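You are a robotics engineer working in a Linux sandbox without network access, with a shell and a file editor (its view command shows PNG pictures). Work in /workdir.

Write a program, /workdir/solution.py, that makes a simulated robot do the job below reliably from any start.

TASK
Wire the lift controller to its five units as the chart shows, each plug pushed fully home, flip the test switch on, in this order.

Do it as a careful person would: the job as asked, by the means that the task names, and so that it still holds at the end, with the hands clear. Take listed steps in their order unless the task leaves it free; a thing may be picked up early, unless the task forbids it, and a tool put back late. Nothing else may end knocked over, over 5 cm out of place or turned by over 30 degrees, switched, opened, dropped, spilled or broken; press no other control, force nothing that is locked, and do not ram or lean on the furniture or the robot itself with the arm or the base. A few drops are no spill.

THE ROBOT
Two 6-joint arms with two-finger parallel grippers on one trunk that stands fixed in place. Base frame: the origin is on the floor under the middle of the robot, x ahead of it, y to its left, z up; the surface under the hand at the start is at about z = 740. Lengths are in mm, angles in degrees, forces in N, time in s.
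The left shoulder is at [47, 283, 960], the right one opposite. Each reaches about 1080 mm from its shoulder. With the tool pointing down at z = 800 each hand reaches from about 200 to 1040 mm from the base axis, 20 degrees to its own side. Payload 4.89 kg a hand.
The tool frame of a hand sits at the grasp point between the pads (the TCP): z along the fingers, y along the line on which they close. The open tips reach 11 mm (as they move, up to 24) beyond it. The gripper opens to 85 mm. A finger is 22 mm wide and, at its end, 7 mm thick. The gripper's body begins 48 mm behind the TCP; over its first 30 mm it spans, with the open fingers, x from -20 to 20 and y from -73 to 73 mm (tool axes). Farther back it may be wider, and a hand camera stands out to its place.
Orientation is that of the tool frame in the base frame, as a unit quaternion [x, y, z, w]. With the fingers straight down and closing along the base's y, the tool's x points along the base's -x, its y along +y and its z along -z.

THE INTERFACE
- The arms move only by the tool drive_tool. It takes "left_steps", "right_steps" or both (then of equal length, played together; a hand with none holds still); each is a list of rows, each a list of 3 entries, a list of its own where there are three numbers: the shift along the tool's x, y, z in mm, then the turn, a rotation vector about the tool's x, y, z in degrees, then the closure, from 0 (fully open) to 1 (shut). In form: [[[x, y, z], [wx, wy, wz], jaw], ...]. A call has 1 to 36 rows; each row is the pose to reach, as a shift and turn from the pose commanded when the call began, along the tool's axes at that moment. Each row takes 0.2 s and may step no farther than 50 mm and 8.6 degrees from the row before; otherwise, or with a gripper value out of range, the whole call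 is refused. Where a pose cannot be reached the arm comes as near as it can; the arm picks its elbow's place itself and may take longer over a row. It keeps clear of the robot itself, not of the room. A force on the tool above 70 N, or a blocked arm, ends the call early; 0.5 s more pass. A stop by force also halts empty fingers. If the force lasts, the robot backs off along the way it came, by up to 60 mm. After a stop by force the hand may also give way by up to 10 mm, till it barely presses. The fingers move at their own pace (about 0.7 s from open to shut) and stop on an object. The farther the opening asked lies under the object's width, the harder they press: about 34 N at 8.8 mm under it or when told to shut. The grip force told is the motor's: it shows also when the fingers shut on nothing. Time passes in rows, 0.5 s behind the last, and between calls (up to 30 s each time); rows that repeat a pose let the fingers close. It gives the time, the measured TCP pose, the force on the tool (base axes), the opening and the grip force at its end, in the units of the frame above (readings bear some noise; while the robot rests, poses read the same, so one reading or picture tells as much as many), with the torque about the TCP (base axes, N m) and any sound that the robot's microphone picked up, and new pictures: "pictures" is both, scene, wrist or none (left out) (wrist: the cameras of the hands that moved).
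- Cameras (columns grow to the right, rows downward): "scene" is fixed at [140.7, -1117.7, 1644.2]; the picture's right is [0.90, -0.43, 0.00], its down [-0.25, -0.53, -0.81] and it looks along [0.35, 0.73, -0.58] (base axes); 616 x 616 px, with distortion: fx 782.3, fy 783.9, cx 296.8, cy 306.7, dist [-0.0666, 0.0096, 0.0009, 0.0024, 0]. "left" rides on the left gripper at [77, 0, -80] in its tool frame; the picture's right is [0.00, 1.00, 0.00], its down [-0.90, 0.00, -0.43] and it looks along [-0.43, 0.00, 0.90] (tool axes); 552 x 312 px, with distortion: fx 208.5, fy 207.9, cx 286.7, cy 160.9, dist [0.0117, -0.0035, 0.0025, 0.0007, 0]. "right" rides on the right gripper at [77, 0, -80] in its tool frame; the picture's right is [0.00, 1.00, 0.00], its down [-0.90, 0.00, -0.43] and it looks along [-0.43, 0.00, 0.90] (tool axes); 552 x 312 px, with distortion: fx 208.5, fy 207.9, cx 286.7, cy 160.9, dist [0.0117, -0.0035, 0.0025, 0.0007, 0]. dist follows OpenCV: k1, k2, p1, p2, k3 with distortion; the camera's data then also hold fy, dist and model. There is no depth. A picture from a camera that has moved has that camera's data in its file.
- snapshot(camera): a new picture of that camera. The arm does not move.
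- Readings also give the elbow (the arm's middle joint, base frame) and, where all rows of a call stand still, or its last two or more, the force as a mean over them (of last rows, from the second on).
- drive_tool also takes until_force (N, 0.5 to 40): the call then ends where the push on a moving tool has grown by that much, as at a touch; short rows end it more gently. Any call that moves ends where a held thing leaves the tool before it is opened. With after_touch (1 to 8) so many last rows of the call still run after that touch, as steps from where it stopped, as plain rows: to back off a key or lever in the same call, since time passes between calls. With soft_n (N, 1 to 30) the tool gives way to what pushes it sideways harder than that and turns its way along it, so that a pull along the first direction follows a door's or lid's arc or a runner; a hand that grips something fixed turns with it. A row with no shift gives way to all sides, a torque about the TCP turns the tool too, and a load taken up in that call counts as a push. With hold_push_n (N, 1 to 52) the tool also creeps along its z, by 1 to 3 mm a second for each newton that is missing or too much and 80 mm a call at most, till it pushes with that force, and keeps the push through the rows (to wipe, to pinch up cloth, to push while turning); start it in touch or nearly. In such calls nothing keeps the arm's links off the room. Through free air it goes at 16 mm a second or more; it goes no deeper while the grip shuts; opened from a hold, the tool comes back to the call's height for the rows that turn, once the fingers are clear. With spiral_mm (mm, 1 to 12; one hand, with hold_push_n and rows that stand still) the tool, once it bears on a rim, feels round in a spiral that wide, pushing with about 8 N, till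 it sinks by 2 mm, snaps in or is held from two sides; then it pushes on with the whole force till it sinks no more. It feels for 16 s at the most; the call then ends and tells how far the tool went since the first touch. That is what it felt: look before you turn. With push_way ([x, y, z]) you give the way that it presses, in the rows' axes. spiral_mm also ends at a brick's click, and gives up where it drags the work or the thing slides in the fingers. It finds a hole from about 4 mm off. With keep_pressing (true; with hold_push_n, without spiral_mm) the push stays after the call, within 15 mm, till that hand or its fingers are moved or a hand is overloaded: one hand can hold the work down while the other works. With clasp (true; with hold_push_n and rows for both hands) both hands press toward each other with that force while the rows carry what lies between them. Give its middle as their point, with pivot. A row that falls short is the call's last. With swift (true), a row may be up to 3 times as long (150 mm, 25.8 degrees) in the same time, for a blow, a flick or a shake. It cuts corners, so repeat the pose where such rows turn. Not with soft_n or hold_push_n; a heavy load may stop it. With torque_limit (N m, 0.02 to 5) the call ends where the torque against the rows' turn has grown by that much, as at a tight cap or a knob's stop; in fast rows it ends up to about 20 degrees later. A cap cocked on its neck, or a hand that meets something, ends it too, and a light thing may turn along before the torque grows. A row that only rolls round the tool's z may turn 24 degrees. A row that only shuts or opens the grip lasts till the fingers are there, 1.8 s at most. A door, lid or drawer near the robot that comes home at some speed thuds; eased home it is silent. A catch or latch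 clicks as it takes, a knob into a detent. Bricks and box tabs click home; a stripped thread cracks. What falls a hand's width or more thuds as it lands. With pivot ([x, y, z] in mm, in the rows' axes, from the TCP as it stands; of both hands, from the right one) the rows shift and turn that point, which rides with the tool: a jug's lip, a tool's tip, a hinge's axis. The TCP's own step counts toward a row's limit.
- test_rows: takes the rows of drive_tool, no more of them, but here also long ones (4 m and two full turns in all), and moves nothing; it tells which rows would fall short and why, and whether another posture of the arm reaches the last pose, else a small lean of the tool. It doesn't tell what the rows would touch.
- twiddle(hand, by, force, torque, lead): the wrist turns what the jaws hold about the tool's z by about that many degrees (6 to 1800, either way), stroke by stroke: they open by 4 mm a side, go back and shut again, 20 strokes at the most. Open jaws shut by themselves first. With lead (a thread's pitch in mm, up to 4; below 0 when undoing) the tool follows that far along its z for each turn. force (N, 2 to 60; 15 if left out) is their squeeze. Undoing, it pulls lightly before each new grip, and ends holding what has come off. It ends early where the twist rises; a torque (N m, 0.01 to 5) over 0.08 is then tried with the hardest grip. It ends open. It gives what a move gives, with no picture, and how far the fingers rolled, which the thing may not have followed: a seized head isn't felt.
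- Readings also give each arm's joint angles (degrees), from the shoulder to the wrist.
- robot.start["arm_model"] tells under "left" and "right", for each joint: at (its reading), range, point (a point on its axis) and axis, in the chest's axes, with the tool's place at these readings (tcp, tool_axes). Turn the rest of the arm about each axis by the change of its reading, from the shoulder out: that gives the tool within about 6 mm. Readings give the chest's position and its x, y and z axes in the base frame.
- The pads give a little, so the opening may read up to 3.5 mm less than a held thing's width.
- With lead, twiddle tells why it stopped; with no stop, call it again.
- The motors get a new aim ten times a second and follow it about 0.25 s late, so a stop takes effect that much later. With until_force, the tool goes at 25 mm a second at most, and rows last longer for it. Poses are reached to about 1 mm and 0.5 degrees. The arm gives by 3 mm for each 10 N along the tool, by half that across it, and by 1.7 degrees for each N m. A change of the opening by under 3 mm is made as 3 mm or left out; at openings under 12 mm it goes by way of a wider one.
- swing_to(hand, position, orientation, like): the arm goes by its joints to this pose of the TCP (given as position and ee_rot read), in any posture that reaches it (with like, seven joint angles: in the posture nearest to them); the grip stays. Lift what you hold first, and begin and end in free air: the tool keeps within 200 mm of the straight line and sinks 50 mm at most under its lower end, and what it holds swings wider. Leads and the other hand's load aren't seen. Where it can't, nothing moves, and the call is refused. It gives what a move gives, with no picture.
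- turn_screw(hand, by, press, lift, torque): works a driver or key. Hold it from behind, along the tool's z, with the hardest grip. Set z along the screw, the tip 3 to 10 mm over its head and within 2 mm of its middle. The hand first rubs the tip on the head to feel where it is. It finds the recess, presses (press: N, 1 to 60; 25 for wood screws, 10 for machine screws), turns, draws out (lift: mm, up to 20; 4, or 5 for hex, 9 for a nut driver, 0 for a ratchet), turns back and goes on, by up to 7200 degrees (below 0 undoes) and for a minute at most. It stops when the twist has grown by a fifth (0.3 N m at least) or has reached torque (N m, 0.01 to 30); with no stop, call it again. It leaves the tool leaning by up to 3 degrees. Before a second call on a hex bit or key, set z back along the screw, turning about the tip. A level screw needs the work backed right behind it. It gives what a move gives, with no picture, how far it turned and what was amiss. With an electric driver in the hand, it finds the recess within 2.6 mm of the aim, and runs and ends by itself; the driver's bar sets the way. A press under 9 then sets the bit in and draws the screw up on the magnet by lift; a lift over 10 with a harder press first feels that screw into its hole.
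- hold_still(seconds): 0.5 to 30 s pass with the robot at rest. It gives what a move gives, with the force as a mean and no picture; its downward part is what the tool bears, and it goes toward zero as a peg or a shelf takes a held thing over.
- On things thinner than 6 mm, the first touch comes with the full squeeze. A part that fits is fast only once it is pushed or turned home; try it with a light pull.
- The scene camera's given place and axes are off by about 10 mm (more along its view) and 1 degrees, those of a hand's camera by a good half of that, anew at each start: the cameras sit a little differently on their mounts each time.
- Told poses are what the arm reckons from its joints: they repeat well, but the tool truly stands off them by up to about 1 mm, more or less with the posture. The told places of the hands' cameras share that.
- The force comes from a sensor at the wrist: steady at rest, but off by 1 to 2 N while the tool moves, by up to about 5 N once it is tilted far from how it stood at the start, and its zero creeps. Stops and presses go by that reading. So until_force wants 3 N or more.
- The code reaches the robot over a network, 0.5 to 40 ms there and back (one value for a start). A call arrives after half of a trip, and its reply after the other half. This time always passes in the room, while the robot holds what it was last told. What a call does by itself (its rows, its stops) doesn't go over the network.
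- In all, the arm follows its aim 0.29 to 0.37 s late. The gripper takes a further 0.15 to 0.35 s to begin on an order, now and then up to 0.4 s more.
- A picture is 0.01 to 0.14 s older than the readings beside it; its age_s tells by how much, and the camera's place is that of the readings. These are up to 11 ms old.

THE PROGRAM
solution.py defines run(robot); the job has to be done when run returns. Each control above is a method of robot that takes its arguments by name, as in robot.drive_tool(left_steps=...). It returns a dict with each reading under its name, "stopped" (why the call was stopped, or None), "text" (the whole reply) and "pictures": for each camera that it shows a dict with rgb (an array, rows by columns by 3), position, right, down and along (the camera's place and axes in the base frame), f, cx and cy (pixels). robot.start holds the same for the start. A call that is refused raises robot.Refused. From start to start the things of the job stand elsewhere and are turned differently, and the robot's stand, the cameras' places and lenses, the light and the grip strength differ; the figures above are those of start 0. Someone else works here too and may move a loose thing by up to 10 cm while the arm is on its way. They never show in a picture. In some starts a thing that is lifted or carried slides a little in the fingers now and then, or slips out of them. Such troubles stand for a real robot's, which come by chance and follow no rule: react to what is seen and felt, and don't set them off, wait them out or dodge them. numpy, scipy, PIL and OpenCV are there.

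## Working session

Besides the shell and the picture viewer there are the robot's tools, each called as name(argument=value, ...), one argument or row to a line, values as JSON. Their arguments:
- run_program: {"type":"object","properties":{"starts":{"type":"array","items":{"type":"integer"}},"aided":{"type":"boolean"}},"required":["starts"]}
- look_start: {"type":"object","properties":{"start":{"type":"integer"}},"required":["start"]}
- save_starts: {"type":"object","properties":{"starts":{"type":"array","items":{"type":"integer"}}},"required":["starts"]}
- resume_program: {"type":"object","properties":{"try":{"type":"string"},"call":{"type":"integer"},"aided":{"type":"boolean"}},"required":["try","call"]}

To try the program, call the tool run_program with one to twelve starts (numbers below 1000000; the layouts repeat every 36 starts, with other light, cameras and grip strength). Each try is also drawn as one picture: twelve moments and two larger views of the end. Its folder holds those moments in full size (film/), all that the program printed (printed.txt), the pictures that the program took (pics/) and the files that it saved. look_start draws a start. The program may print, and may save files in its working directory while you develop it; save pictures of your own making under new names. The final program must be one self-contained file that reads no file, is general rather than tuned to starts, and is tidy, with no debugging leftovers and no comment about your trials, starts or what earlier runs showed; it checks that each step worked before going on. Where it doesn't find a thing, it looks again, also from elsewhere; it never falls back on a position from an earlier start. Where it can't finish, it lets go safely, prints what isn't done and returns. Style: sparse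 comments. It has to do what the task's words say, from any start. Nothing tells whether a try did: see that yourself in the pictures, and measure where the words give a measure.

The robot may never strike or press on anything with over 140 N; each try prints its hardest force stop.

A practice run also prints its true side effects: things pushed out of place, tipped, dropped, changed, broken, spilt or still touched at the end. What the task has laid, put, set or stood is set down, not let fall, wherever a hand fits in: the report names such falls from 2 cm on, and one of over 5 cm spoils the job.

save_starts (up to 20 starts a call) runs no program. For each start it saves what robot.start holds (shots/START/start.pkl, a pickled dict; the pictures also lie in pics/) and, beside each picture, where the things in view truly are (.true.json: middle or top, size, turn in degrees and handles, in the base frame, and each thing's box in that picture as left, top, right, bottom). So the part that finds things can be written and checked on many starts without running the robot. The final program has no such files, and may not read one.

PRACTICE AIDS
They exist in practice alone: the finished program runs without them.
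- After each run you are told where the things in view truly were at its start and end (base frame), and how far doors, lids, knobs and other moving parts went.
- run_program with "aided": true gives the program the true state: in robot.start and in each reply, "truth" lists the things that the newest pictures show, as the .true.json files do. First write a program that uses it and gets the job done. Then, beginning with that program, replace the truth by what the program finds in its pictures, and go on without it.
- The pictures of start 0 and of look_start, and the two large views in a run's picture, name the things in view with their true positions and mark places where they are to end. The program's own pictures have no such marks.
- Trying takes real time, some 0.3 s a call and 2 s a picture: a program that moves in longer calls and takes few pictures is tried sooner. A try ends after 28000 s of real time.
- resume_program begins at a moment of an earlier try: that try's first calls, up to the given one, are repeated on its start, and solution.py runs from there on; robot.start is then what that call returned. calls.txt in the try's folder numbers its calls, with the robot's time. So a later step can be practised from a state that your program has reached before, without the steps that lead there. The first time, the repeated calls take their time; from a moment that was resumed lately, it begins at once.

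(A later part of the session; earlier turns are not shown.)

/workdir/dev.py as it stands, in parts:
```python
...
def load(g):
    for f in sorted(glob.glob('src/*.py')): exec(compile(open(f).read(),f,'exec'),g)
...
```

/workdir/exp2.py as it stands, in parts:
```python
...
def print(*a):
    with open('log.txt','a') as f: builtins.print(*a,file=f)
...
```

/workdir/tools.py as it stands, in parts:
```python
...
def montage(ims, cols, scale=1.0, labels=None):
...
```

run_program(
  starts=[100,101,102,103,104,105,106,107,108,109,110,111],
)

```text
start 100: the program ran to its end; ended at 701 s after 411 calls; force stops 0; side effects: none; picture: runs/022_start100/film.png
truly, at the start (base frame, mm): red lead middle [551.0, -9.0, 743.0]; red plug middle [562.0, 284.0, 747.0], turned 4.0 degrees; red plug middle [539.0, -303.0, 747.0], turned 0.0 degrees; blue lead middle [600.0, 84.0, 743.0]; blue plug middle [591.0, 377.0, 747.0], turned 10.0 degrees; blue plug middle [609.0, -210.0, 747.0], turned 4.0 degrees; green lead middle [678.0, 28.0, 743.0]; green plug middle [676.0, 321.0, 747.0], turned -176.0 degrees; green plug middle [704.0, -261.0, 747.0], turned 8.0 degrees; orange lead middle [767.0, 38.0, 743.0]; orange plug middle [765.0, -256.0, 747.0], turned 85.0 degrees; orange plug middle [767.0, 331.0, 747.0], turned 2.0 degrees; purple lead middle [728.0, 113.0, 745.0]; purple plug middle [675.0, -174.0, 747.0], turned 163.0 degrees; purple plug middle [733.0, 405.0, 747.0], turned -6.0 degrees; test switch middle [865.0, 25.0, 833.0], turned to 0.0 degrees (shut 0.0, open 90.0)
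truly, at the end (base frame, mm): red lead middle [723.0, -41.0, 771.0]; red plug middle [798.0, 56.0, 784.0], turned -90.0 degrees; red plug middle [798.0, -274.0, 785.0], turned 119.0 degrees; blue lead middle [717.0, 16.0, 768.0]; blue plug middle [799.0, 145.0, 785.0], turned -35.0 degrees; blue plug middle [799.0, -185.0, 785.0], turned -101.0 degrees; green lead middle [698.0, 38.0, 763.0]; green plug middle [799.0, 10.0, 785.0], turned -91.0 degrees; green plug middle [799.0, -95.0, 785.0], turned 93.0 degrees; orange lead middle [668.0, 177.0, 755.0]; orange plug middle [799.0, 100.0, 785.0], turned 100.0 degrees; orange plug middle [799.0, 315.0, 785.0], turned 85.0 degrees; purple lead middle [685.0, 268.0, 762.0]; purple plug middle [799.0, 190.0, 785.0], turned -89.0 degrees; test switch middle [865.0, 25.0, 833.0], turned to 90.0 degrees (shut 0.0, open 90.0)
truly, parts that move: test switch turns from 0 (shut) to 90 (open) degrees: 0 at the start, 0 to 90 on the way, 90 at the end
All five leads are in and the test switch is on.

start 101: the program ran to its end; ended at 618 s after 371 calls; force stops 0; side effects: none; picture: runs/022_start101/film.png
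truly, at the start (base frame, mm): red lead middle [538.0, -41.0, 743.0]; red plug middle [495.0, 250.0, 747.0], turned 15.0 degrees; red plug middle [580.0, -331.0, 747.0], turned 11.0 degrees; blue lead middle [637.0, -21.0, 743.0]; blue plug middle [569.0, 264.0, 748.0], turned 7.0 degrees; blue plug middle [702.0, -308.0, 747.0], turned 17.0 degrees; green lead middle [574.0, 95.0, 743.0]; green plug middle [576.0, 389.0, 747.0], turned 6.0 degrees; green plug middle [570.0, -198.0, 747.0], turned 62.0 degrees; orange lead middle [696.0, 152.0, 745.0]; orange plug middle [722.0, -129.0, 747.0], turned 23.0 degrees; orange plug middle [721.0, 441.0, 747.0], turned -177.0 degrees; purple lead middle [712.0, 227.0, 744.0]; purple plug middle [746.0, -60.0, 747.0], turned -167.0 degrees; purple plug middle [702.0, 517.0, 747.0], turned 6.0 degrees; test switch middle [815.0, 25.0, 833.0], turned to 0.0 degrees (shut 0.0, open 90.0)
truly, at the end (base frame, mm): red lead middle [621.0, -95.0, 759.0]; red plug middle [749.0, 55.0, 785.0], turned 31.0 degrees; red plug middle [749.0, -275.0, 785.0], turned -114.0 degrees; blue lead middle [627.0, 6.0, 761.0]; blue plug middle [748.0, 145.0, 784.0], turned -64.0 degrees; blue plug middle [749.0, -185.0, 785.0], turned -91.0 degrees; green lead middle [627.0, 23.0, 763.0]; green plug middle [749.0, 10.0, 785.0], turned -90.0 degrees; green plug middle [749.0, -95.0, 785.0], turned -172.0 degrees; orange lead middle [619.0, 167.0, 758.0]; orange plug middle [749.0, 99.0, 785.0], turned 92.0 degrees; orange plug middle [749.0, 314.0, 785.0], turned 89.0 degrees; purple lead middle [635.0, 280.0, 758.0]; purple plug middle [749.0, 190.0, 785.0], turned -90.0 degrees; purple plug middle [749.0, 445.0, 785.0], turned -89.0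 degrees; test switch middle [815.0, 24.0, 833.0], turned to 90.0 degrees (shut 0.0, open 90.0)
truly, parts that move: test switch turns from 0 (shut) to 90 (open) degrees: 0 at the start, 0 to 90 on the way, 90 at the end
All five leads are in and the test switch is on.

start 102: the program ran to its end; ended at 577 s after 341 calls; force stops 0; side effects: none; picture: runs/022_start102/film.png
truly, at the start (base frame, mm): red lead middle [496.0, -51.0, 743.0]; red plug middle [483.0, 242.0, 747.0], turned 9.0 degrees; red plug middle [508.0, -345.0, 747.0], turned 5.0 degrees; blue lead middle [658.0, -89.0, 743.0]; blue plug middle [682.0, 204.0, 747.0], turned 173.0 degrees; blue plug middle [642.0, -382.0, 747.0], turned -2.0 degrees; green lead middle [697.0, -169.0, 743.0]; green plug middle [715.0, 124.0, 747.0], turned 25.0 degrees; green plug middle [677.0, -462.0, 747.0], turned 113.0 degrees; orange lead middle [578.0, -16.0, 743.0]; orange plug middle [620.0, -307.0, 747.0], turned -170.0 degrees; orange plug middle [531.0, 274.0, 747.0], turned 10.0 degrees; purple lead middle [650.0, 58.0, 743.0]; purple plug middle [635.0, -235.0, 747.0], turned 179.0 degrees; purple plug middle [671.0, 350.0, 747.0], turned -4.0 degrees; test switch middle [815.0, -75.0, 833.0], turned to 0.0 degrees (shut 0.0, open 90.0)
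truly, at the end (base frame, mm): red lead middle [617.0, -217.0, 759.0]; red plug middle [749.0, -45.0, 785.0], turned -88.0 degrees; red plug middle [748.0, -375.0, 785.0], turned 109.0 degrees; blue lead middle [629.0, -93.0, 760.0]; blue plug middle [749.0, 45.0, 785.0], turned -87.0 degrees; blue plug middle [749.0, -285.0, 785.0], turned 96.0 degrees; green lead middle [682.0, -182.0, 762.0]; green plug middle [749.0, -90.0, 785.0], turned -90.0 degrees; green plug middle [748.0, -196.0, 785.0], turned -145.0 degrees; orange lead middle [602.0, 96.0, 758.0]; orange plug middle [749.0, 0.0, 785.0], turned -90.0 degrees; orange plug middle [748.0, 214.0, 784.0], turned -76.0 degrees; purple lead middle [616.0, 190.0, 757.0]; purple plug middle [749.0, 89.0, 785.0], turned -91.0 degrees; purple plug middle [749.0, 345.0, 785.0], turned -85.0 degrees; test switch middle [815.0, -76.0, 833.0], turned to 90.0 degrees (shut 0.0, open 90.0)
truly, parts that move: test switch turns from 0 (shut) to 90 (open) degrees: 0 at the start, 0 to 90 on the way, 90 at the end
All five leads are in and the test switch is on.

start 103: the program ran to its end; ended at 695 s after 392 calls; force stops 0; side effects: none; picture: runs/022_start103/film.png
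truly, at the start (base frame, mm): red lead middle [648.0, -165.0, 745.0]; red plug middle [555.0, 101.0, 748.0], turned 28.0 degrees; red plug middle [694.0, -450.0, 747.0], turned -168.0 degrees; blue lead middle [592.0, -70.0, 743.0]; blue plug middle [573.0, 222.0, 747.0], turned 175.0 degrees; blue plug middle [608.0, -362.0, 747.0], turned 5.0 degrees; green lead middle [745.0, -199.0, 743.0]; green plug middle [721.0, 94.0, 748.0], turned -167.0 degrees; green plug middle [763.0, -493.0, 747.0], turned 4.0 degrees; orange lead middle [661.0, 12.0, 743.0]; orange plug middle [685.0, -281.0, 747.0], turned 57.0 degrees; orange plug middle [637.0, 305.0, 747.0], turned 7.0 degrees; purple lead middle [738.0, 87.0, 743.0]; purple plug middle [715.0, -206.0, 747.0], turned 170.0 degrees; purple plug middle [759.0, 380.0, 747.0], turned 0.0 degrees; test switch middle [865.0, -125.0, 833.0], turned to 0.0 degrees (shut 0.0, open 90.0)
truly, at the end (base frame, mm): red lead middle [690.0, -224.0, 759.0]; red plug middle [798.0, -94.0, 786.0], turned 90.0 degrees; red plug middle [799.0, -425.0, 785.0], turned -96.0 degrees; blue lead middle [695.0, -160.0, 758.0]; blue plug middle [799.0, -5.0, 785.0], turned -84.0 degrees; blue plug middle [799.0, -335.0, 784.0], turned 124.0 degrees; green lead middle [702.0, -148.0, 763.0]; green plug middle [799.0, -140.0, 785.0], turned 91.0 degrees; green plug middle [799.0, -245.0, 785.0], turned 95.0 degrees; orange lead middle [708.0, -10.0, 772.0]; orange plug middle [798.0, -49.0, 784.0], turned -106.0 degrees; orange plug middle [798.0, 165.0, 785.0], turned -90.0 degrees; purple lead middle [699.0, 107.0, 760.0]; purple plug middle [799.0, 40.0, 785.0], turned -89.0 degrees; purple plug middle [799.0, 295.0, 785.0],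 turned 85.0 degrees; test switch middle [865.0, -125.0, 833.0], turned to 90.0 degrees (shut 0.0, open 90.0)
truly, parts that move: test switch turns from 0 (shut) to 90 (open) degrees: 0 at the start, 0 to 90 on the way, 90 at the end
All five leads are in and the test switch is on.

start 104: the program ran to its end; ended at 618 s after 371 calls; force stops 0; side effects: none; picture: runs/022_start104/film.png
truly, at the start (base frame, mm): red lead middle [546.0, 18.0, 743.0]; red plug middle [527.0, 311.0, 747.0], turned 10.0 degrees; red plug middle [563.0, -275.0, 747.0], turned 6.0 degrees; blue lead middle [680.0, 108.0, 743.0]; blue plug middle [699.0, 401.0, 747.0], turned 4.0 degrees; blue plug middle [659.0, -185.0, 747.0], turned -2.0 degrees; green lead middle [787.0, -185.0, 743.0]; green plug middle [794.0, 109.0, 747.0], turned 179.0 degrees; green plug middle [779.0, -478.0, 747.0], turned -1.0 degrees; orange lead middle [734.0, -71.0, 744.0]; orange plug middle [693.0, -355.0, 747.0], turned -178.0 degrees; orange plug middle [776.0, 213.0, 747.0], turned 3.0 degrees; purple lead middle [748.0, 70.0, 743.0]; purple plug middle [703.0, -216.0, 747.0], turned 154.0 degrees; purple plug middle [738.0, 363.0, 747.0], turned 5.0 degrees; test switch middle [865.0, -75.0, 833.0], turned to 0.0 degrees (shut 0.0, open 90.0)
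truly, at the end (base frame, mm): red lead middle [693.0, -164.0, 764.0]; red plug middle [799.0, -45.0, 785.0], turned -87.0 degrees; red plug middle [798.0, -375.0, 785.0], turned 95.0 degrees; blue lead middle [672.0, -121.0, 758.0]; blue plug middle [798.0, 45.0, 785.0], turned -88.0 degrees; blue plug middle [799.0, -285.0, 785.0], turned 93.0 degrees; green lead middle [708.0, -124.0, 762.0]; green plug middle [799.0, -90.0, 785.0], turned -90.0 degrees; green plug middle [799.0, -196.0, 785.0], turned 89.0 degrees; orange lead middle [654.0, 105.0, 758.0]; orange plug middle [799.0, 0.0, 785.0], turned -91.0 degrees; orange plug middle [799.0, 215.0, 785.0], turned -87.0 degrees; purple lead middle [708.0, 146.0, 761.0]; purple plug middle [799.0, 89.0, 785.0], turned -90.0 degrees; purple plug middle [799.0, 345.0, 785.0], turned -88.0 degrees; test switch middle [865.0, -76.0, 833.0], turned to 90.0 degrees (shut 0.0, open 90.0)
truly, parts that move: test switch turns from 0 (shut) to 90 (open) degrees: 0 at the start, 0 to 90 on the way, 90 at the end
All five leads are in and the test switch is on.

start 105: the program ran to its end; ended at 670 s after 404 calls; force stops 0; side effects: none; picture: runs/022_start105/film.png
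truly, at the start (base frame, mm): red lead middle [488.0, -43.0, 743.0]; red plug middle [485.0, 251.0, 747.0], turned 5.0 degrees; red plug middle [510.0, -336.0, 747.0], turned 9.0 degrees; blue lead middle [529.0, -186.0, 743.0]; blue plug middle [471.0, 101.0, 747.0], turned -161.0 degrees; blue plug middle [571.0, -477.0, 747.0], turned 9.0 degrees; green lead middle [645.0, -112.0, 744.0]; green plug middle [574.0, 173.0, 747.0], turned 13.0 degrees; green plug middle [703.0, -400.0, 747.0], turned -170.0 degrees; orange lead middle [614.0, 27.0, 743.0]; orange plug middle [614.0, -264.0, 747.0], turned -177.0 degrees; orange plug middle [619.0, 318.0, 747.0], turned 2.0 degrees; purple lead middle [713.0, 100.0, 743.0]; purple plug middle [676.0, -191.0, 747.0], turned 169.0 degrees; purple plug middle [731.0, 393.0, 747.0], turned -6.0 degrees; test switch middle [815.0, -125.0, 833.0], turned to 0.0 degrees (shut 0.0, open 90.0)
truly, at the end (base frame, mm): red lead middle [626.0, -286.0, 762.0]; red plug middle [749.0, -95.0, 785.0], turned -89.0 degrees; red plug middle [749.0, -425.0, 785.0], turned 117.0 degrees; blue lead middle [634.0, -190.0, 764.0]; blue plug middle [748.0, -5.0, 785.0], turned 91.0 degrees; blue plug middle [749.0, -335.0, 785.0], turned 97.0 degrees; green lead middle [611.0, -155.0, 757.0]; green plug middle [749.0, -139.0, 785.0], turned -87.0 degrees; green plug middle [749.0, -245.0, 785.0], turned 100.0 degrees; orange lead middle [623.0, 30.0, 762.0]; orange plug middle [749.0, -50.0, 785.0], turned -93.0 degrees; orange plug middle [749.0, 165.0, 785.0], turned -79.0 degrees; purple lead middle [632.0, 121.0, 756.0]; purple plug middle [749.0, 40.0, 785.0], turned -90.0 degrees; purple plug middle [749.0, 295.0, 785.0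], turned -87.0 degrees; test switch middle [815.0, -125.0, 833.0], turned to 90.0 degrees (shut 0.0, open 90.0)
truly, parts that move: test switch turns from 0 (shut) to 90 (open) degrees: 0 at the start, 0 to 90 on the way, 90 at the end
All five leads are in and the test switch is on.

start 106: the program ran to its end; ended at 716 s after 409 calls; force stops 0; side effects: none; picture: runs/022_start106/film.png
truly, at the start (base frame, mm): red lead middle [545.0, 50.0, 743.0]; red plug middle [586.0, 333.0, 747.0], turned 32.0 degrees; red plug middle [498.0, -231.0, 747.0], turned 11.0 degrees; blue lead middle [540.0, -60.0, 746.0]; blue plug middle [540.0, 234.0, 747.0], turned 3.0 degrees; blue plug middle [504.0, -350.0, 747.0], turned 170.0 degrees; green lead middle [644.0, -121.0, 743.0]; green plug middle [616.0, 172.0, 747.0], turned -175.0 degrees; green plug middle [671.0, -414.0, 747.0], turned 4.0 degrees; orange lead middle [672.0, -22.0, 743.0]; orange plug middle [704.0, -315.0, 748.0], turned -176.0 degrees; orange plug middle [648.0, 271.0, 747.0], turned 1.0 degrees; purple lead middle [711.0, -65.0, 743.0]; purple plug middle [716.0, -358.0, 748.0], turned 3.0 degrees; purple plug middle [709.0, 229.0, 748.0], turned 170.0 degrees; test switch middle [815.0, -75.0, 833.0], turned to 0.0 degrees (shut 0.0, open 90.0)
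truly, at the end (base frame, mm): red lead middle [618.0, -222.0, 759.0]; red plug middle [749.0, -45.0, 785.0], turned -88.0 degrees; red plug middle [749.0, -375.0, 785.0], turned -97.0 degrees; blue lead middle [623.0, -102.0, 759.0]; blue plug middle [749.0, 45.0, 785.0], turned -91.0 degrees; blue plug middle [749.0, -285.0, 785.0], turned -89.0 degrees; green lead middle [605.0, -162.0, 758.0]; green plug middle [749.0, -90.0, 785.0], turned -90.0 degrees; green plug middle [749.0, -195.0, 785.0], turned -94.0 degrees; orange lead middle [648.0, 108.0, 765.0]; orange plug middle [749.0, 0.0, 785.0], turned 95.0 degrees; orange plug middle [749.0, 215.0, 785.0], turned -91.0 degrees; purple lead middle [628.0, 161.0, 762.0]; purple plug middle [749.0, 89.0, 785.0], turned -87.0 degrees; purple plug middle [748.0, 344.0, 785.0], turned 91.0 degrees; test switch middle [815.0, -76.0, 833.0], turned to 90.0 degrees (shut 0.0, open 90.0)
truly, parts that move: test switch turns from 0 (shut) to 90 (open) degrees: 0 at the start, 0 to 90 on the way, 90 at the end
All five leads are in and the test switch is on.

start 107: the program ran to its end; ended at 646 s after 391 calls; force stops 0; side effects: none; picture: runs/022_start107/film.png
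truly, at the start (base frame, mm): red lead middle [498.0, -4.0, 743.0]; red plug middle [501.0, 289.0, 747.0], turned 5.0 degrees; red plug middle [492.0, -298.0, 747.0], turned 2.0 degrees; blue lead middle [553.0, -17.0, 743.0]; blue plug middle [543.0, 276.0, 747.0], turned 10.0 degrees; blue plug middle [562.0, -311.0, 747.0], turned 4.0 degrees; green lead middle [613.0, -79.0, 743.0]; green plug middle [620.0, 215.0, 747.0], turned 27.0 degrees; green plug middle [604.0, -372.0, 747.0], turned 115.0 degrees; orange lead middle [708.0, 162.0, 743.0]; orange plug middle [708.0, -132.0, 747.0], turned 82.0 degrees; orange plug middle [707.0, 455.0, 747.0], turned 2.0 degrees; purple lead middle [689.0, 13.0, 743.0]; purple plug middle [715.0, -280.0, 747.0], turned 87.0 degrees; purple plug middle [661.0, 305.0, 747.0], turned 8.0 degrees; test switch middle [815.0, -75.0, 833.0], turned to 0.0 degrees (shut 0.0, open 90.0)
truly, at the end (base frame, mm): red lead middle [619.0, -202.0, 764.0]; red plug middle [748.0, -45.0, 784.0], turned 91.0 degrees; red plug middle [748.0, -375.0, 785.0], turned 98.0 degrees; blue lead middle [617.0, -121.0, 762.0]; blue plug middle [749.0, 45.0, 785.0], turned -86.0 degrees; blue plug middle [749.0, -285.0, 785.0], turned -93.0 degrees; green lead middle [598.0, -152.0, 760.0]; green plug middle [749.0, -90.0, 785.0], turned -88.0 degrees; green plug middle [749.0, -195.0, 785.0], turned -128.0 degrees; orange lead middle [601.0, 106.0, 760.0]; orange plug middle [749.0, 0.0, 785.0], turned -94.0 degrees; orange plug middle [748.0, 215.0, 786.0], turned 102.0 degrees; purple lead middle [641.0, 156.0, 766.0]; purple plug middle [749.0, 89.0, 785.0], turned 90.0 degrees; purple plug middle [749.0, 345.0, 785.0], turned -90.0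 degrees; test switch middle [815.0, -76.0, 833.0], turned to 90.0 degrees (shut 0.0, open 90.0)
truly, parts that move: test switch turns from 0 (shut) to 90 (open) degrees: 0 at the start, 0 to 90 on the way, 90 at the end
All five leads are in and the test switch is on.

start 108: the program ran to its end; ended at 683 s after 396 calls; force stops 0; side effects: none; picture: runs/022_start108/film.png
truly, at the start (base frame, mm): red lead middle [490.0, -179.0, 743.0]; red plug middle [479.0, 114.0, 747.0], turned 9.0 degrees; red plug middle [500.0, -473.0, 747.0], turned 5.0 degrees; blue lead middle [514.0, -6.0, 743.0]; blue plug middle [501.0, 287.0, 747.0], turned 11.0 degrees; blue plug middle [525.0, -300.0, 747.0], turned 4.0 degrees; green lead middle [674.0, -237.0, 744.0]; green plug middle [624.0, 50.0, 747.0], turned -1.0 degrees; green plug middle [730.0, -525.0, 747.0], turned -171.0 degrees; orange lead middle [672.0, -84.0, 743.0]; orange plug middle [617.0, -372.0, 747.0], turned -4.0 degrees; orange plug middle [726.0, 203.0, 747.0], turned -9.0 degrees; purple lead middle [661.0, 75.0, 744.0]; purple plug middle [664.0, -211.0, 748.0], turned -162.0 degrees; purple plug middle [688.0, 364.0, 747.0], turned 0.0 degrees; test switch middle [815.0, -125.0, 833.0], turned to 0.0 degrees (shut 0.0, open 90.0)
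truly, at the end (base frame, mm): red lead middle [616.0, -263.0, 760.0]; red plug middle [749.0, -95.0, 785.0], turned -89.0 degrees; red plug middle [748.0, -425.0, 785.0], turned 111.0 degrees; blue lead middle [621.0, -182.0, 758.0]; blue plug middle [749.0, -5.0, 785.0], turned -90.0 degrees; blue plug middle [749.0, -335.0, 785.0], turned 99.0 degrees; green lead middle [624.0, -167.0, 761.0]; green plug middle [749.0, -140.0, 784.0], turned -89.0 degrees; green plug middle [749.0, -245.0, 785.0], turned 91.0 degrees; orange lead middle [668.0, 21.0, 773.0]; orange plug middle [749.0, -50.0, 785.0], turned -91.0 degrees; orange plug middle [749.0, 164.0, 785.0], turned -88.0 degrees; purple lead middle [663.0, 83.0, 773.0]; purple plug middle [748.0, 39.0, 785.0], turned -89.0 degrees; purple plug middle [748.0, 294.0, 785.0], turned -80.0 degrees; test switch middle [815.0, -126.0, 833.0], turned to 90.0 degrees (shut 0.0, open 90.0)
truly, parts that move: test switch turns from 0 (shut) to 90 (open) degrees: 0 at the start, 0 to 90 on the way, 90 at the end
All five leads are in and the test switch is on.

start 109: the program ran to its end; ended at 712 s after 410 calls; force stops 0; side effects: none; picture: runs/022_start109/film.png
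truly, at the start (base frame, mm): red lead middle [502.0, -90.0, 743.0]; red plug middle [457.0, 198.0, 747.0], turned 18.0 degrees; red plug middle [519.0, -383.0, 747.0], turned -178.0 degrees; blue lead middle [519.0, -14.0, 743.0]; blue plug middle [490.0, 279.0, 747.0], turned -173.0 degrees; blue plug middle [546.0, -306.0, 747.0], turned 6.0 degrees; green lead middle [653.0, -66.0, 743.0]; green plug middle [603.0, 220.0, 747.0], turned -168.0 degrees; green plug middle [748.0, -339.0, 747.0], turned 26.0 degrees; orange lead middle [711.0, -80.0, 745.0]; orange plug middle [679.0, -362.0, 747.0], turned -171.0 degrees; orange plug middle [737.0, 201.0, 747.0], turned 10.0 degrees; purple lead middle [714.0, 87.0, 743.0]; purple plug middle [727.0, -205.0, 747.0], turned -3.0 degrees; purple plug middle [705.0, 379.0, 747.0], turned 37.0 degrees; test switch middle [815.0, -125.0, 833.0], turned to 0.0 degrees (shut 0.0, open 90.0)
truly, at the end (base frame, mm): red lead middle [617.0, -266.0, 758.0]; red plug middle [748.0, -95.0, 785.0], turned -89.0 degrees; red plug middle [748.0, -425.0, 785.0], turned -98.0 degrees; blue lead middle [635.0, -165.0, 762.0]; blue plug middle [749.0, -5.0, 785.0], turned 81.0 degrees; blue plug middle [748.0, -335.0, 785.0], turned 94.0 degrees; green lead middle [622.0, -144.0, 759.0]; green plug middle [749.0, -140.0, 785.0], turned -88.0 degrees; green plug middle [749.0, -245.0, 785.0], turned -99.0 degrees; orange lead middle [649.0, -17.0, 763.0]; orange plug middle [749.0, -50.0, 785.0], turned -94.0 degrees; orange plug middle [749.0, 164.0, 785.0], turned -82.0 degrees; purple lead middle [643.0, 103.0, 764.0]; purple plug middle [749.0, 39.0, 785.0], turned -91.0 degrees; purple plug middle [749.0, 294.0, 784.0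], turned 78.0 degrees; test switch middle [815.0, -126.0, 833.0], turned to 90.0 degrees (shut 0.0, open 90.0)
truly, parts that move: test switch turns from 0 (shut) to 90 (open) degrees: 0 at the start, 0 to 90 on the way, 90 at the end
All five leads are in and the test switch is on.

start 110: the program ran to its end; ended at 745 s after 418 calls; force stops 0; side effects: none; picture: runs/022_start110/film.png
truly, at the start (base frame, mm): red lead middle [531.0, 118.0, 743.0]; red plug middle [530.0, 412.0, 747.0], turned 6.0 degrees; red plug middle [531.0, -176.0, 747.0], turned 3.0 degrees; blue lead middle [572.0, -46.0, 743.0]; blue plug middle [577.0, 248.0, 747.0], turned 8.0 degrees; blue plug middle [566.0, -340.0, 747.0], turned 1.0 degrees; green lead middle [621.0, 71.0, 743.0]; green plug middle [589.0, 363.0, 747.0], turned 58.0 degrees; green plug middle [653.0, -221.0, 747.0], turned 81.0 degrees; orange lead middle [687.0, 79.0, 743.0]; orange plug middle [687.0, -215.0, 747.0], turned 82.0 degrees; orange plug middle [685.0, 372.0, 747.0], turned 2.0 degrees; purple lead middle [760.0, -4.0, 743.0]; purple plug middle [746.0, -297.0, 747.0], turned 79.0 degrees; purple plug middle [773.0, 290.0, 747.0], turned 0.0 degrees; test switch middle [865.0, -25.0, 833.0], turned to 0.0 degrees (shut 0.0, open 90.0)
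truly, at the end (base frame, mm): red lead middle [718.0, -94.0, 770.0]; red plug middle [798.0, 6.0, 784.0], turned -77.0 degrees; red plug middle [798.0, -324.0, 785.0], turned 98.0 degrees; blue lead middle [670.0, -69.0, 758.0]; blue plug middle [799.0, 95.0, 785.0], turned -59.0 degrees; blue plug middle [798.0, -235.0, 784.0], turned -105.0 degrees; green lead middle [695.0, -19.0, 763.0]; green plug middle [799.0, -40.0, 785.0], turned -90.0 degrees; green plug middle [799.0, -145.0, 784.0], turned 167.0 degrees; orange lead middle [672.0, 161.0, 759.0]; orange plug middle [799.0, 50.0, 785.0], turned -89.0 degrees; orange plug middle [798.0, 265.0, 784.0], turned -12.0 degrees; purple lead middle [685.0, 211.0, 761.0]; purple plug middle [799.0, 140.0, 785.0], turned -89.0 degrees; purple plug middle [799.0, 395.0, 785.0], turned -84.0 degrees; test switch middle [865.0, -25.0, 833.0], turned to 90.0 degrees (shut 0.0, open 90.0)
truly, parts that move: test switch turns from 0 (shut) to 90 (open) degrees: 0 at the start, 0 to 90 on the way, 90 at the end
All five leads are in and the test switch is on.

start 111: the program ran to its end; ended at 764 s after 440 calls; force stops 0; side effects: none; picture: runs/022_start111/film.png
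truly, at the start (base frame, mm): red lead middle [554.0, -183.0, 743.0]; red plug middle [553.0, 111.0, 747.0], turned 7.0 degrees; red plug middle [554.0, -477.0, 747.0], turned 3.0 degrees; blue lead middle [586.0, -12.0, 743.0]; blue plug middle [576.0, 281.0, 747.0], turned 11.0 degrees; blue plug middle [595.0, -306.0, 747.0], turned 4.0 degrees; green lead middle [624.0, -85.0, 743.0]; green plug middle [639.0, 208.0, 747.0], turned 49.0 degrees; green plug middle [609.0, -378.0, 747.0], turned 75.0 degrees; orange lead middle [738.0, 92.0, 743.0]; orange plug middle [784.0, -194.0, 747.0], turned -1.0 degrees; orange plug middle [699.0, 381.0, 747.0], turned -175.0 degrees; purple lead middle [772.0, -1.0, 744.0]; purple plug middle [752.0, -291.0, 747.0], turned 1.0 degrees; purple plug middle [770.0, 287.0, 747.0], turned -176.0 degrees; test switch middle [865.0, -125.0, 833.0], turned to 0.0 degrees (shut 0.0, open 90.0)
truly, at the end (base frame, mm): red lead middle [667.0, -255.0, 757.0]; red plug middle [799.0, -95.0, 785.0], turned -88.0 degrees; red plug middle [798.0, -425.0, 785.0], turned 111.0 degrees; blue lead middle [670.0, -173.0, 759.0]; blue plug middle [799.0, -5.0, 785.0], turned -89.0 degrees; blue plug middle [798.0, -335.0, 785.0], turned 126.0 degrees; green lead middle [671.0, -136.0, 761.0]; green plug middle [799.0, -140.0, 785.0], turned -92.0 degrees; green plug middle [799.0, -245.0, 785.0], turned -91.0 degrees; orange lead middle [656.0, 57.0, 759.0]; orange plug middle [798.0, -51.0, 784.0], turned -90.0 degrees; orange plug middle [799.0, 165.0, 785.0], turned -90.0 degrees; purple lead middle [704.0, 99.0, 761.0]; purple plug middle [799.0, 40.0, 785.0], turned 92.0 degrees; purple plug middle [799.0, 294.0, 785.0], turned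 90.0 degrees; test switch middle [865.0, -126.0, 833.0], turned to 90.0 degrees (shut 0.0, open 90.0)
truly, parts that move: test switch turns from 0 (shut) to 90 (open) degrees: 0 at the start, 0 to 90 on the way, 90 at the end
All five leads are in and the test switch is on.
```

View /workdir/runs/022_start100/film.png

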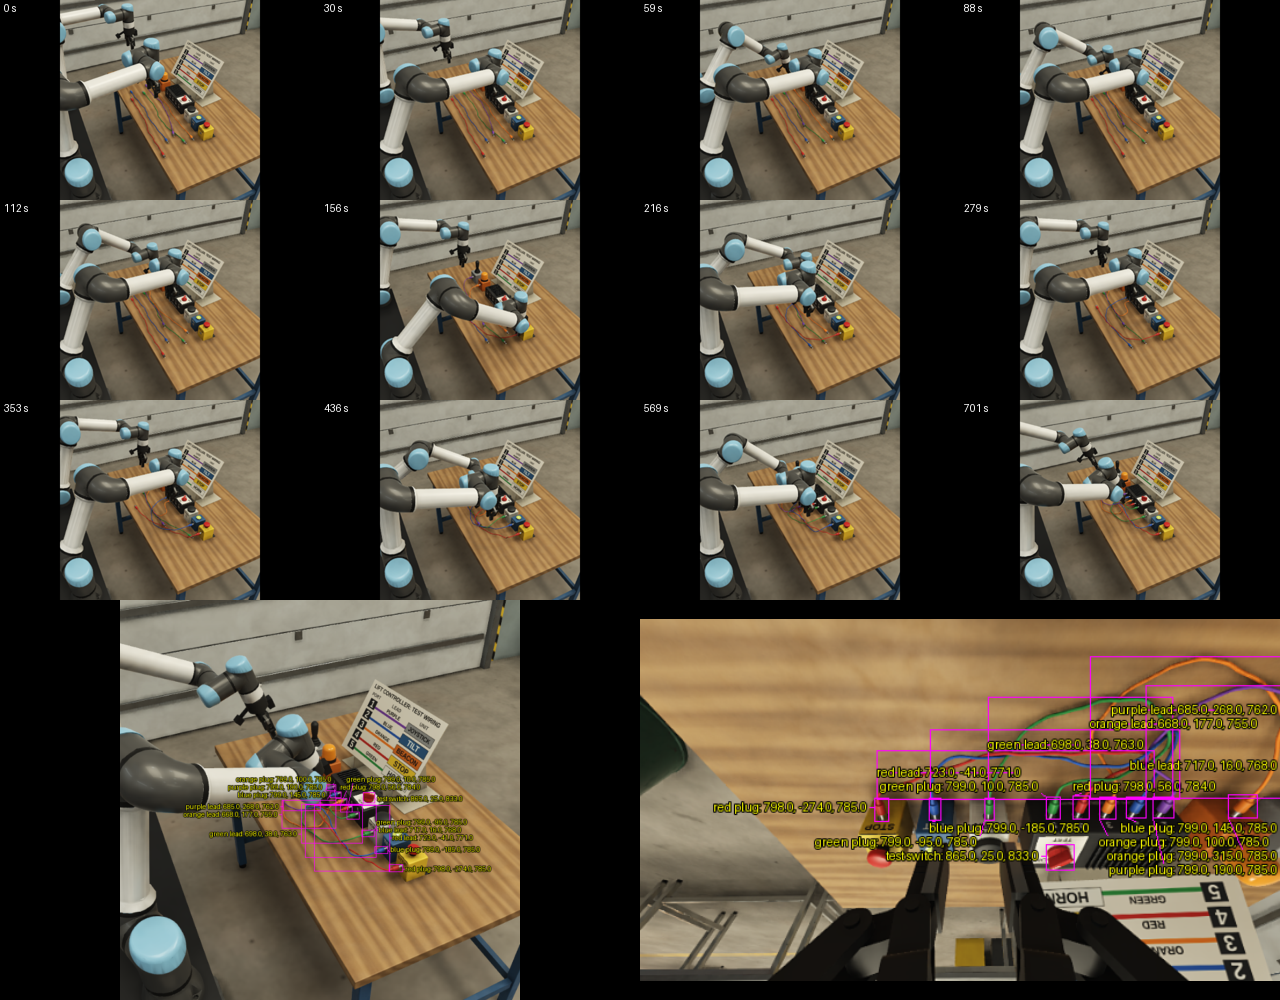

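```bash
cd /workdir && ls runs/022_start100 runs/022_start100/film; ls runs/022_start100/pics | tail -30; tail -30 runs/022_start100/calls.txt | cut -c1-200
```

```text
runs/022_start100:
calls.txt
film
film.png
pics
printed.txt
solution.py

runs/022_start100/film:
00_0s.png
01_30s.png
02_59s.png
03_88s.png
04_112s.png
05_156s.png
06_216s.png
07_279s.png
08_353s.png
09_436s.png
10_569s.png
11_701s.png
398_left.json
398_left.png
404_left.json
404_left.png
420_left.json
420_left.png
422_right.json
422_right.png
424_right.json
424_right.png
427_right.json
427_right.png
430_left.json
430_left.png
432_left.json
432_left.png
435_left.json
435_left.png
437_left.json
437_left.png
439_left.json
439_left.png
441_left.json
441_left.png
443_left.json
443_left.png
445_left.json
445_left.png
455_left.json
455_left.png
382 662.0 s snapshot
383 664.3 s drive_tool
384 667.0 s drive_tool
385 667.0 s snapshot
386 668.5 s drive_tool
387 668.5 s snapshot
388 670.2 s drive_tool
389 670.2 s snapshot
390 671.7 s drive_tool
391 671.7 s snapshot
392 673.2 s drive_tool
393 673.2 s snapshot
394 675.2 s drive_tool
395 675.2 s snapshot
396 677.1 s drive_tool
397 677.1 s snapshot
398 680.5 s drive_tool
399 680.5 s snapshot
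400 681.5 s drive_tool
401 682.8 s drive_tool
402 684.4 s drive_tool
403 685.9 s drive_tool
404 689.6 s drive_tool
405 691.1 s drive_tool
406 693.9 s drive_tool
407 695.4 s drive_tool
408 696.7 s drive_tool
409 696.7 s snapshot
410 699.4 s drive_tool
411 701.1 s drive_tool
```

```bash
cd /workdir && python3 - <<'E'
from dev import *
ims=[];lab=[]
for n in ('441_left','443_left','445_left','455_left'):
    im=cv2.imread(f'runs/022_start100/pics/{n}.png')[::-1,::-1]; ims.append(cv2.resize(np.ascontiguousarray(im[60:260,150:400]),None,fx=2,fy=2,interpolation=cv2.INTER_CUBIC)); lab.append(n)
    print(n,json.load(open(f'runs/022_start100/pics/{n}.json')).get('position'))
cv2.imwrite('tmp/a.png',montage(ims,2,1,lab))
E
```

```text
441_left [704.3, 317.0, 921.0]
443_left [697.7, 447.1, 912.0]
445_left [797.0, -41.7, 946.2]
455_left [797.2, 92.7, 945.9]
```

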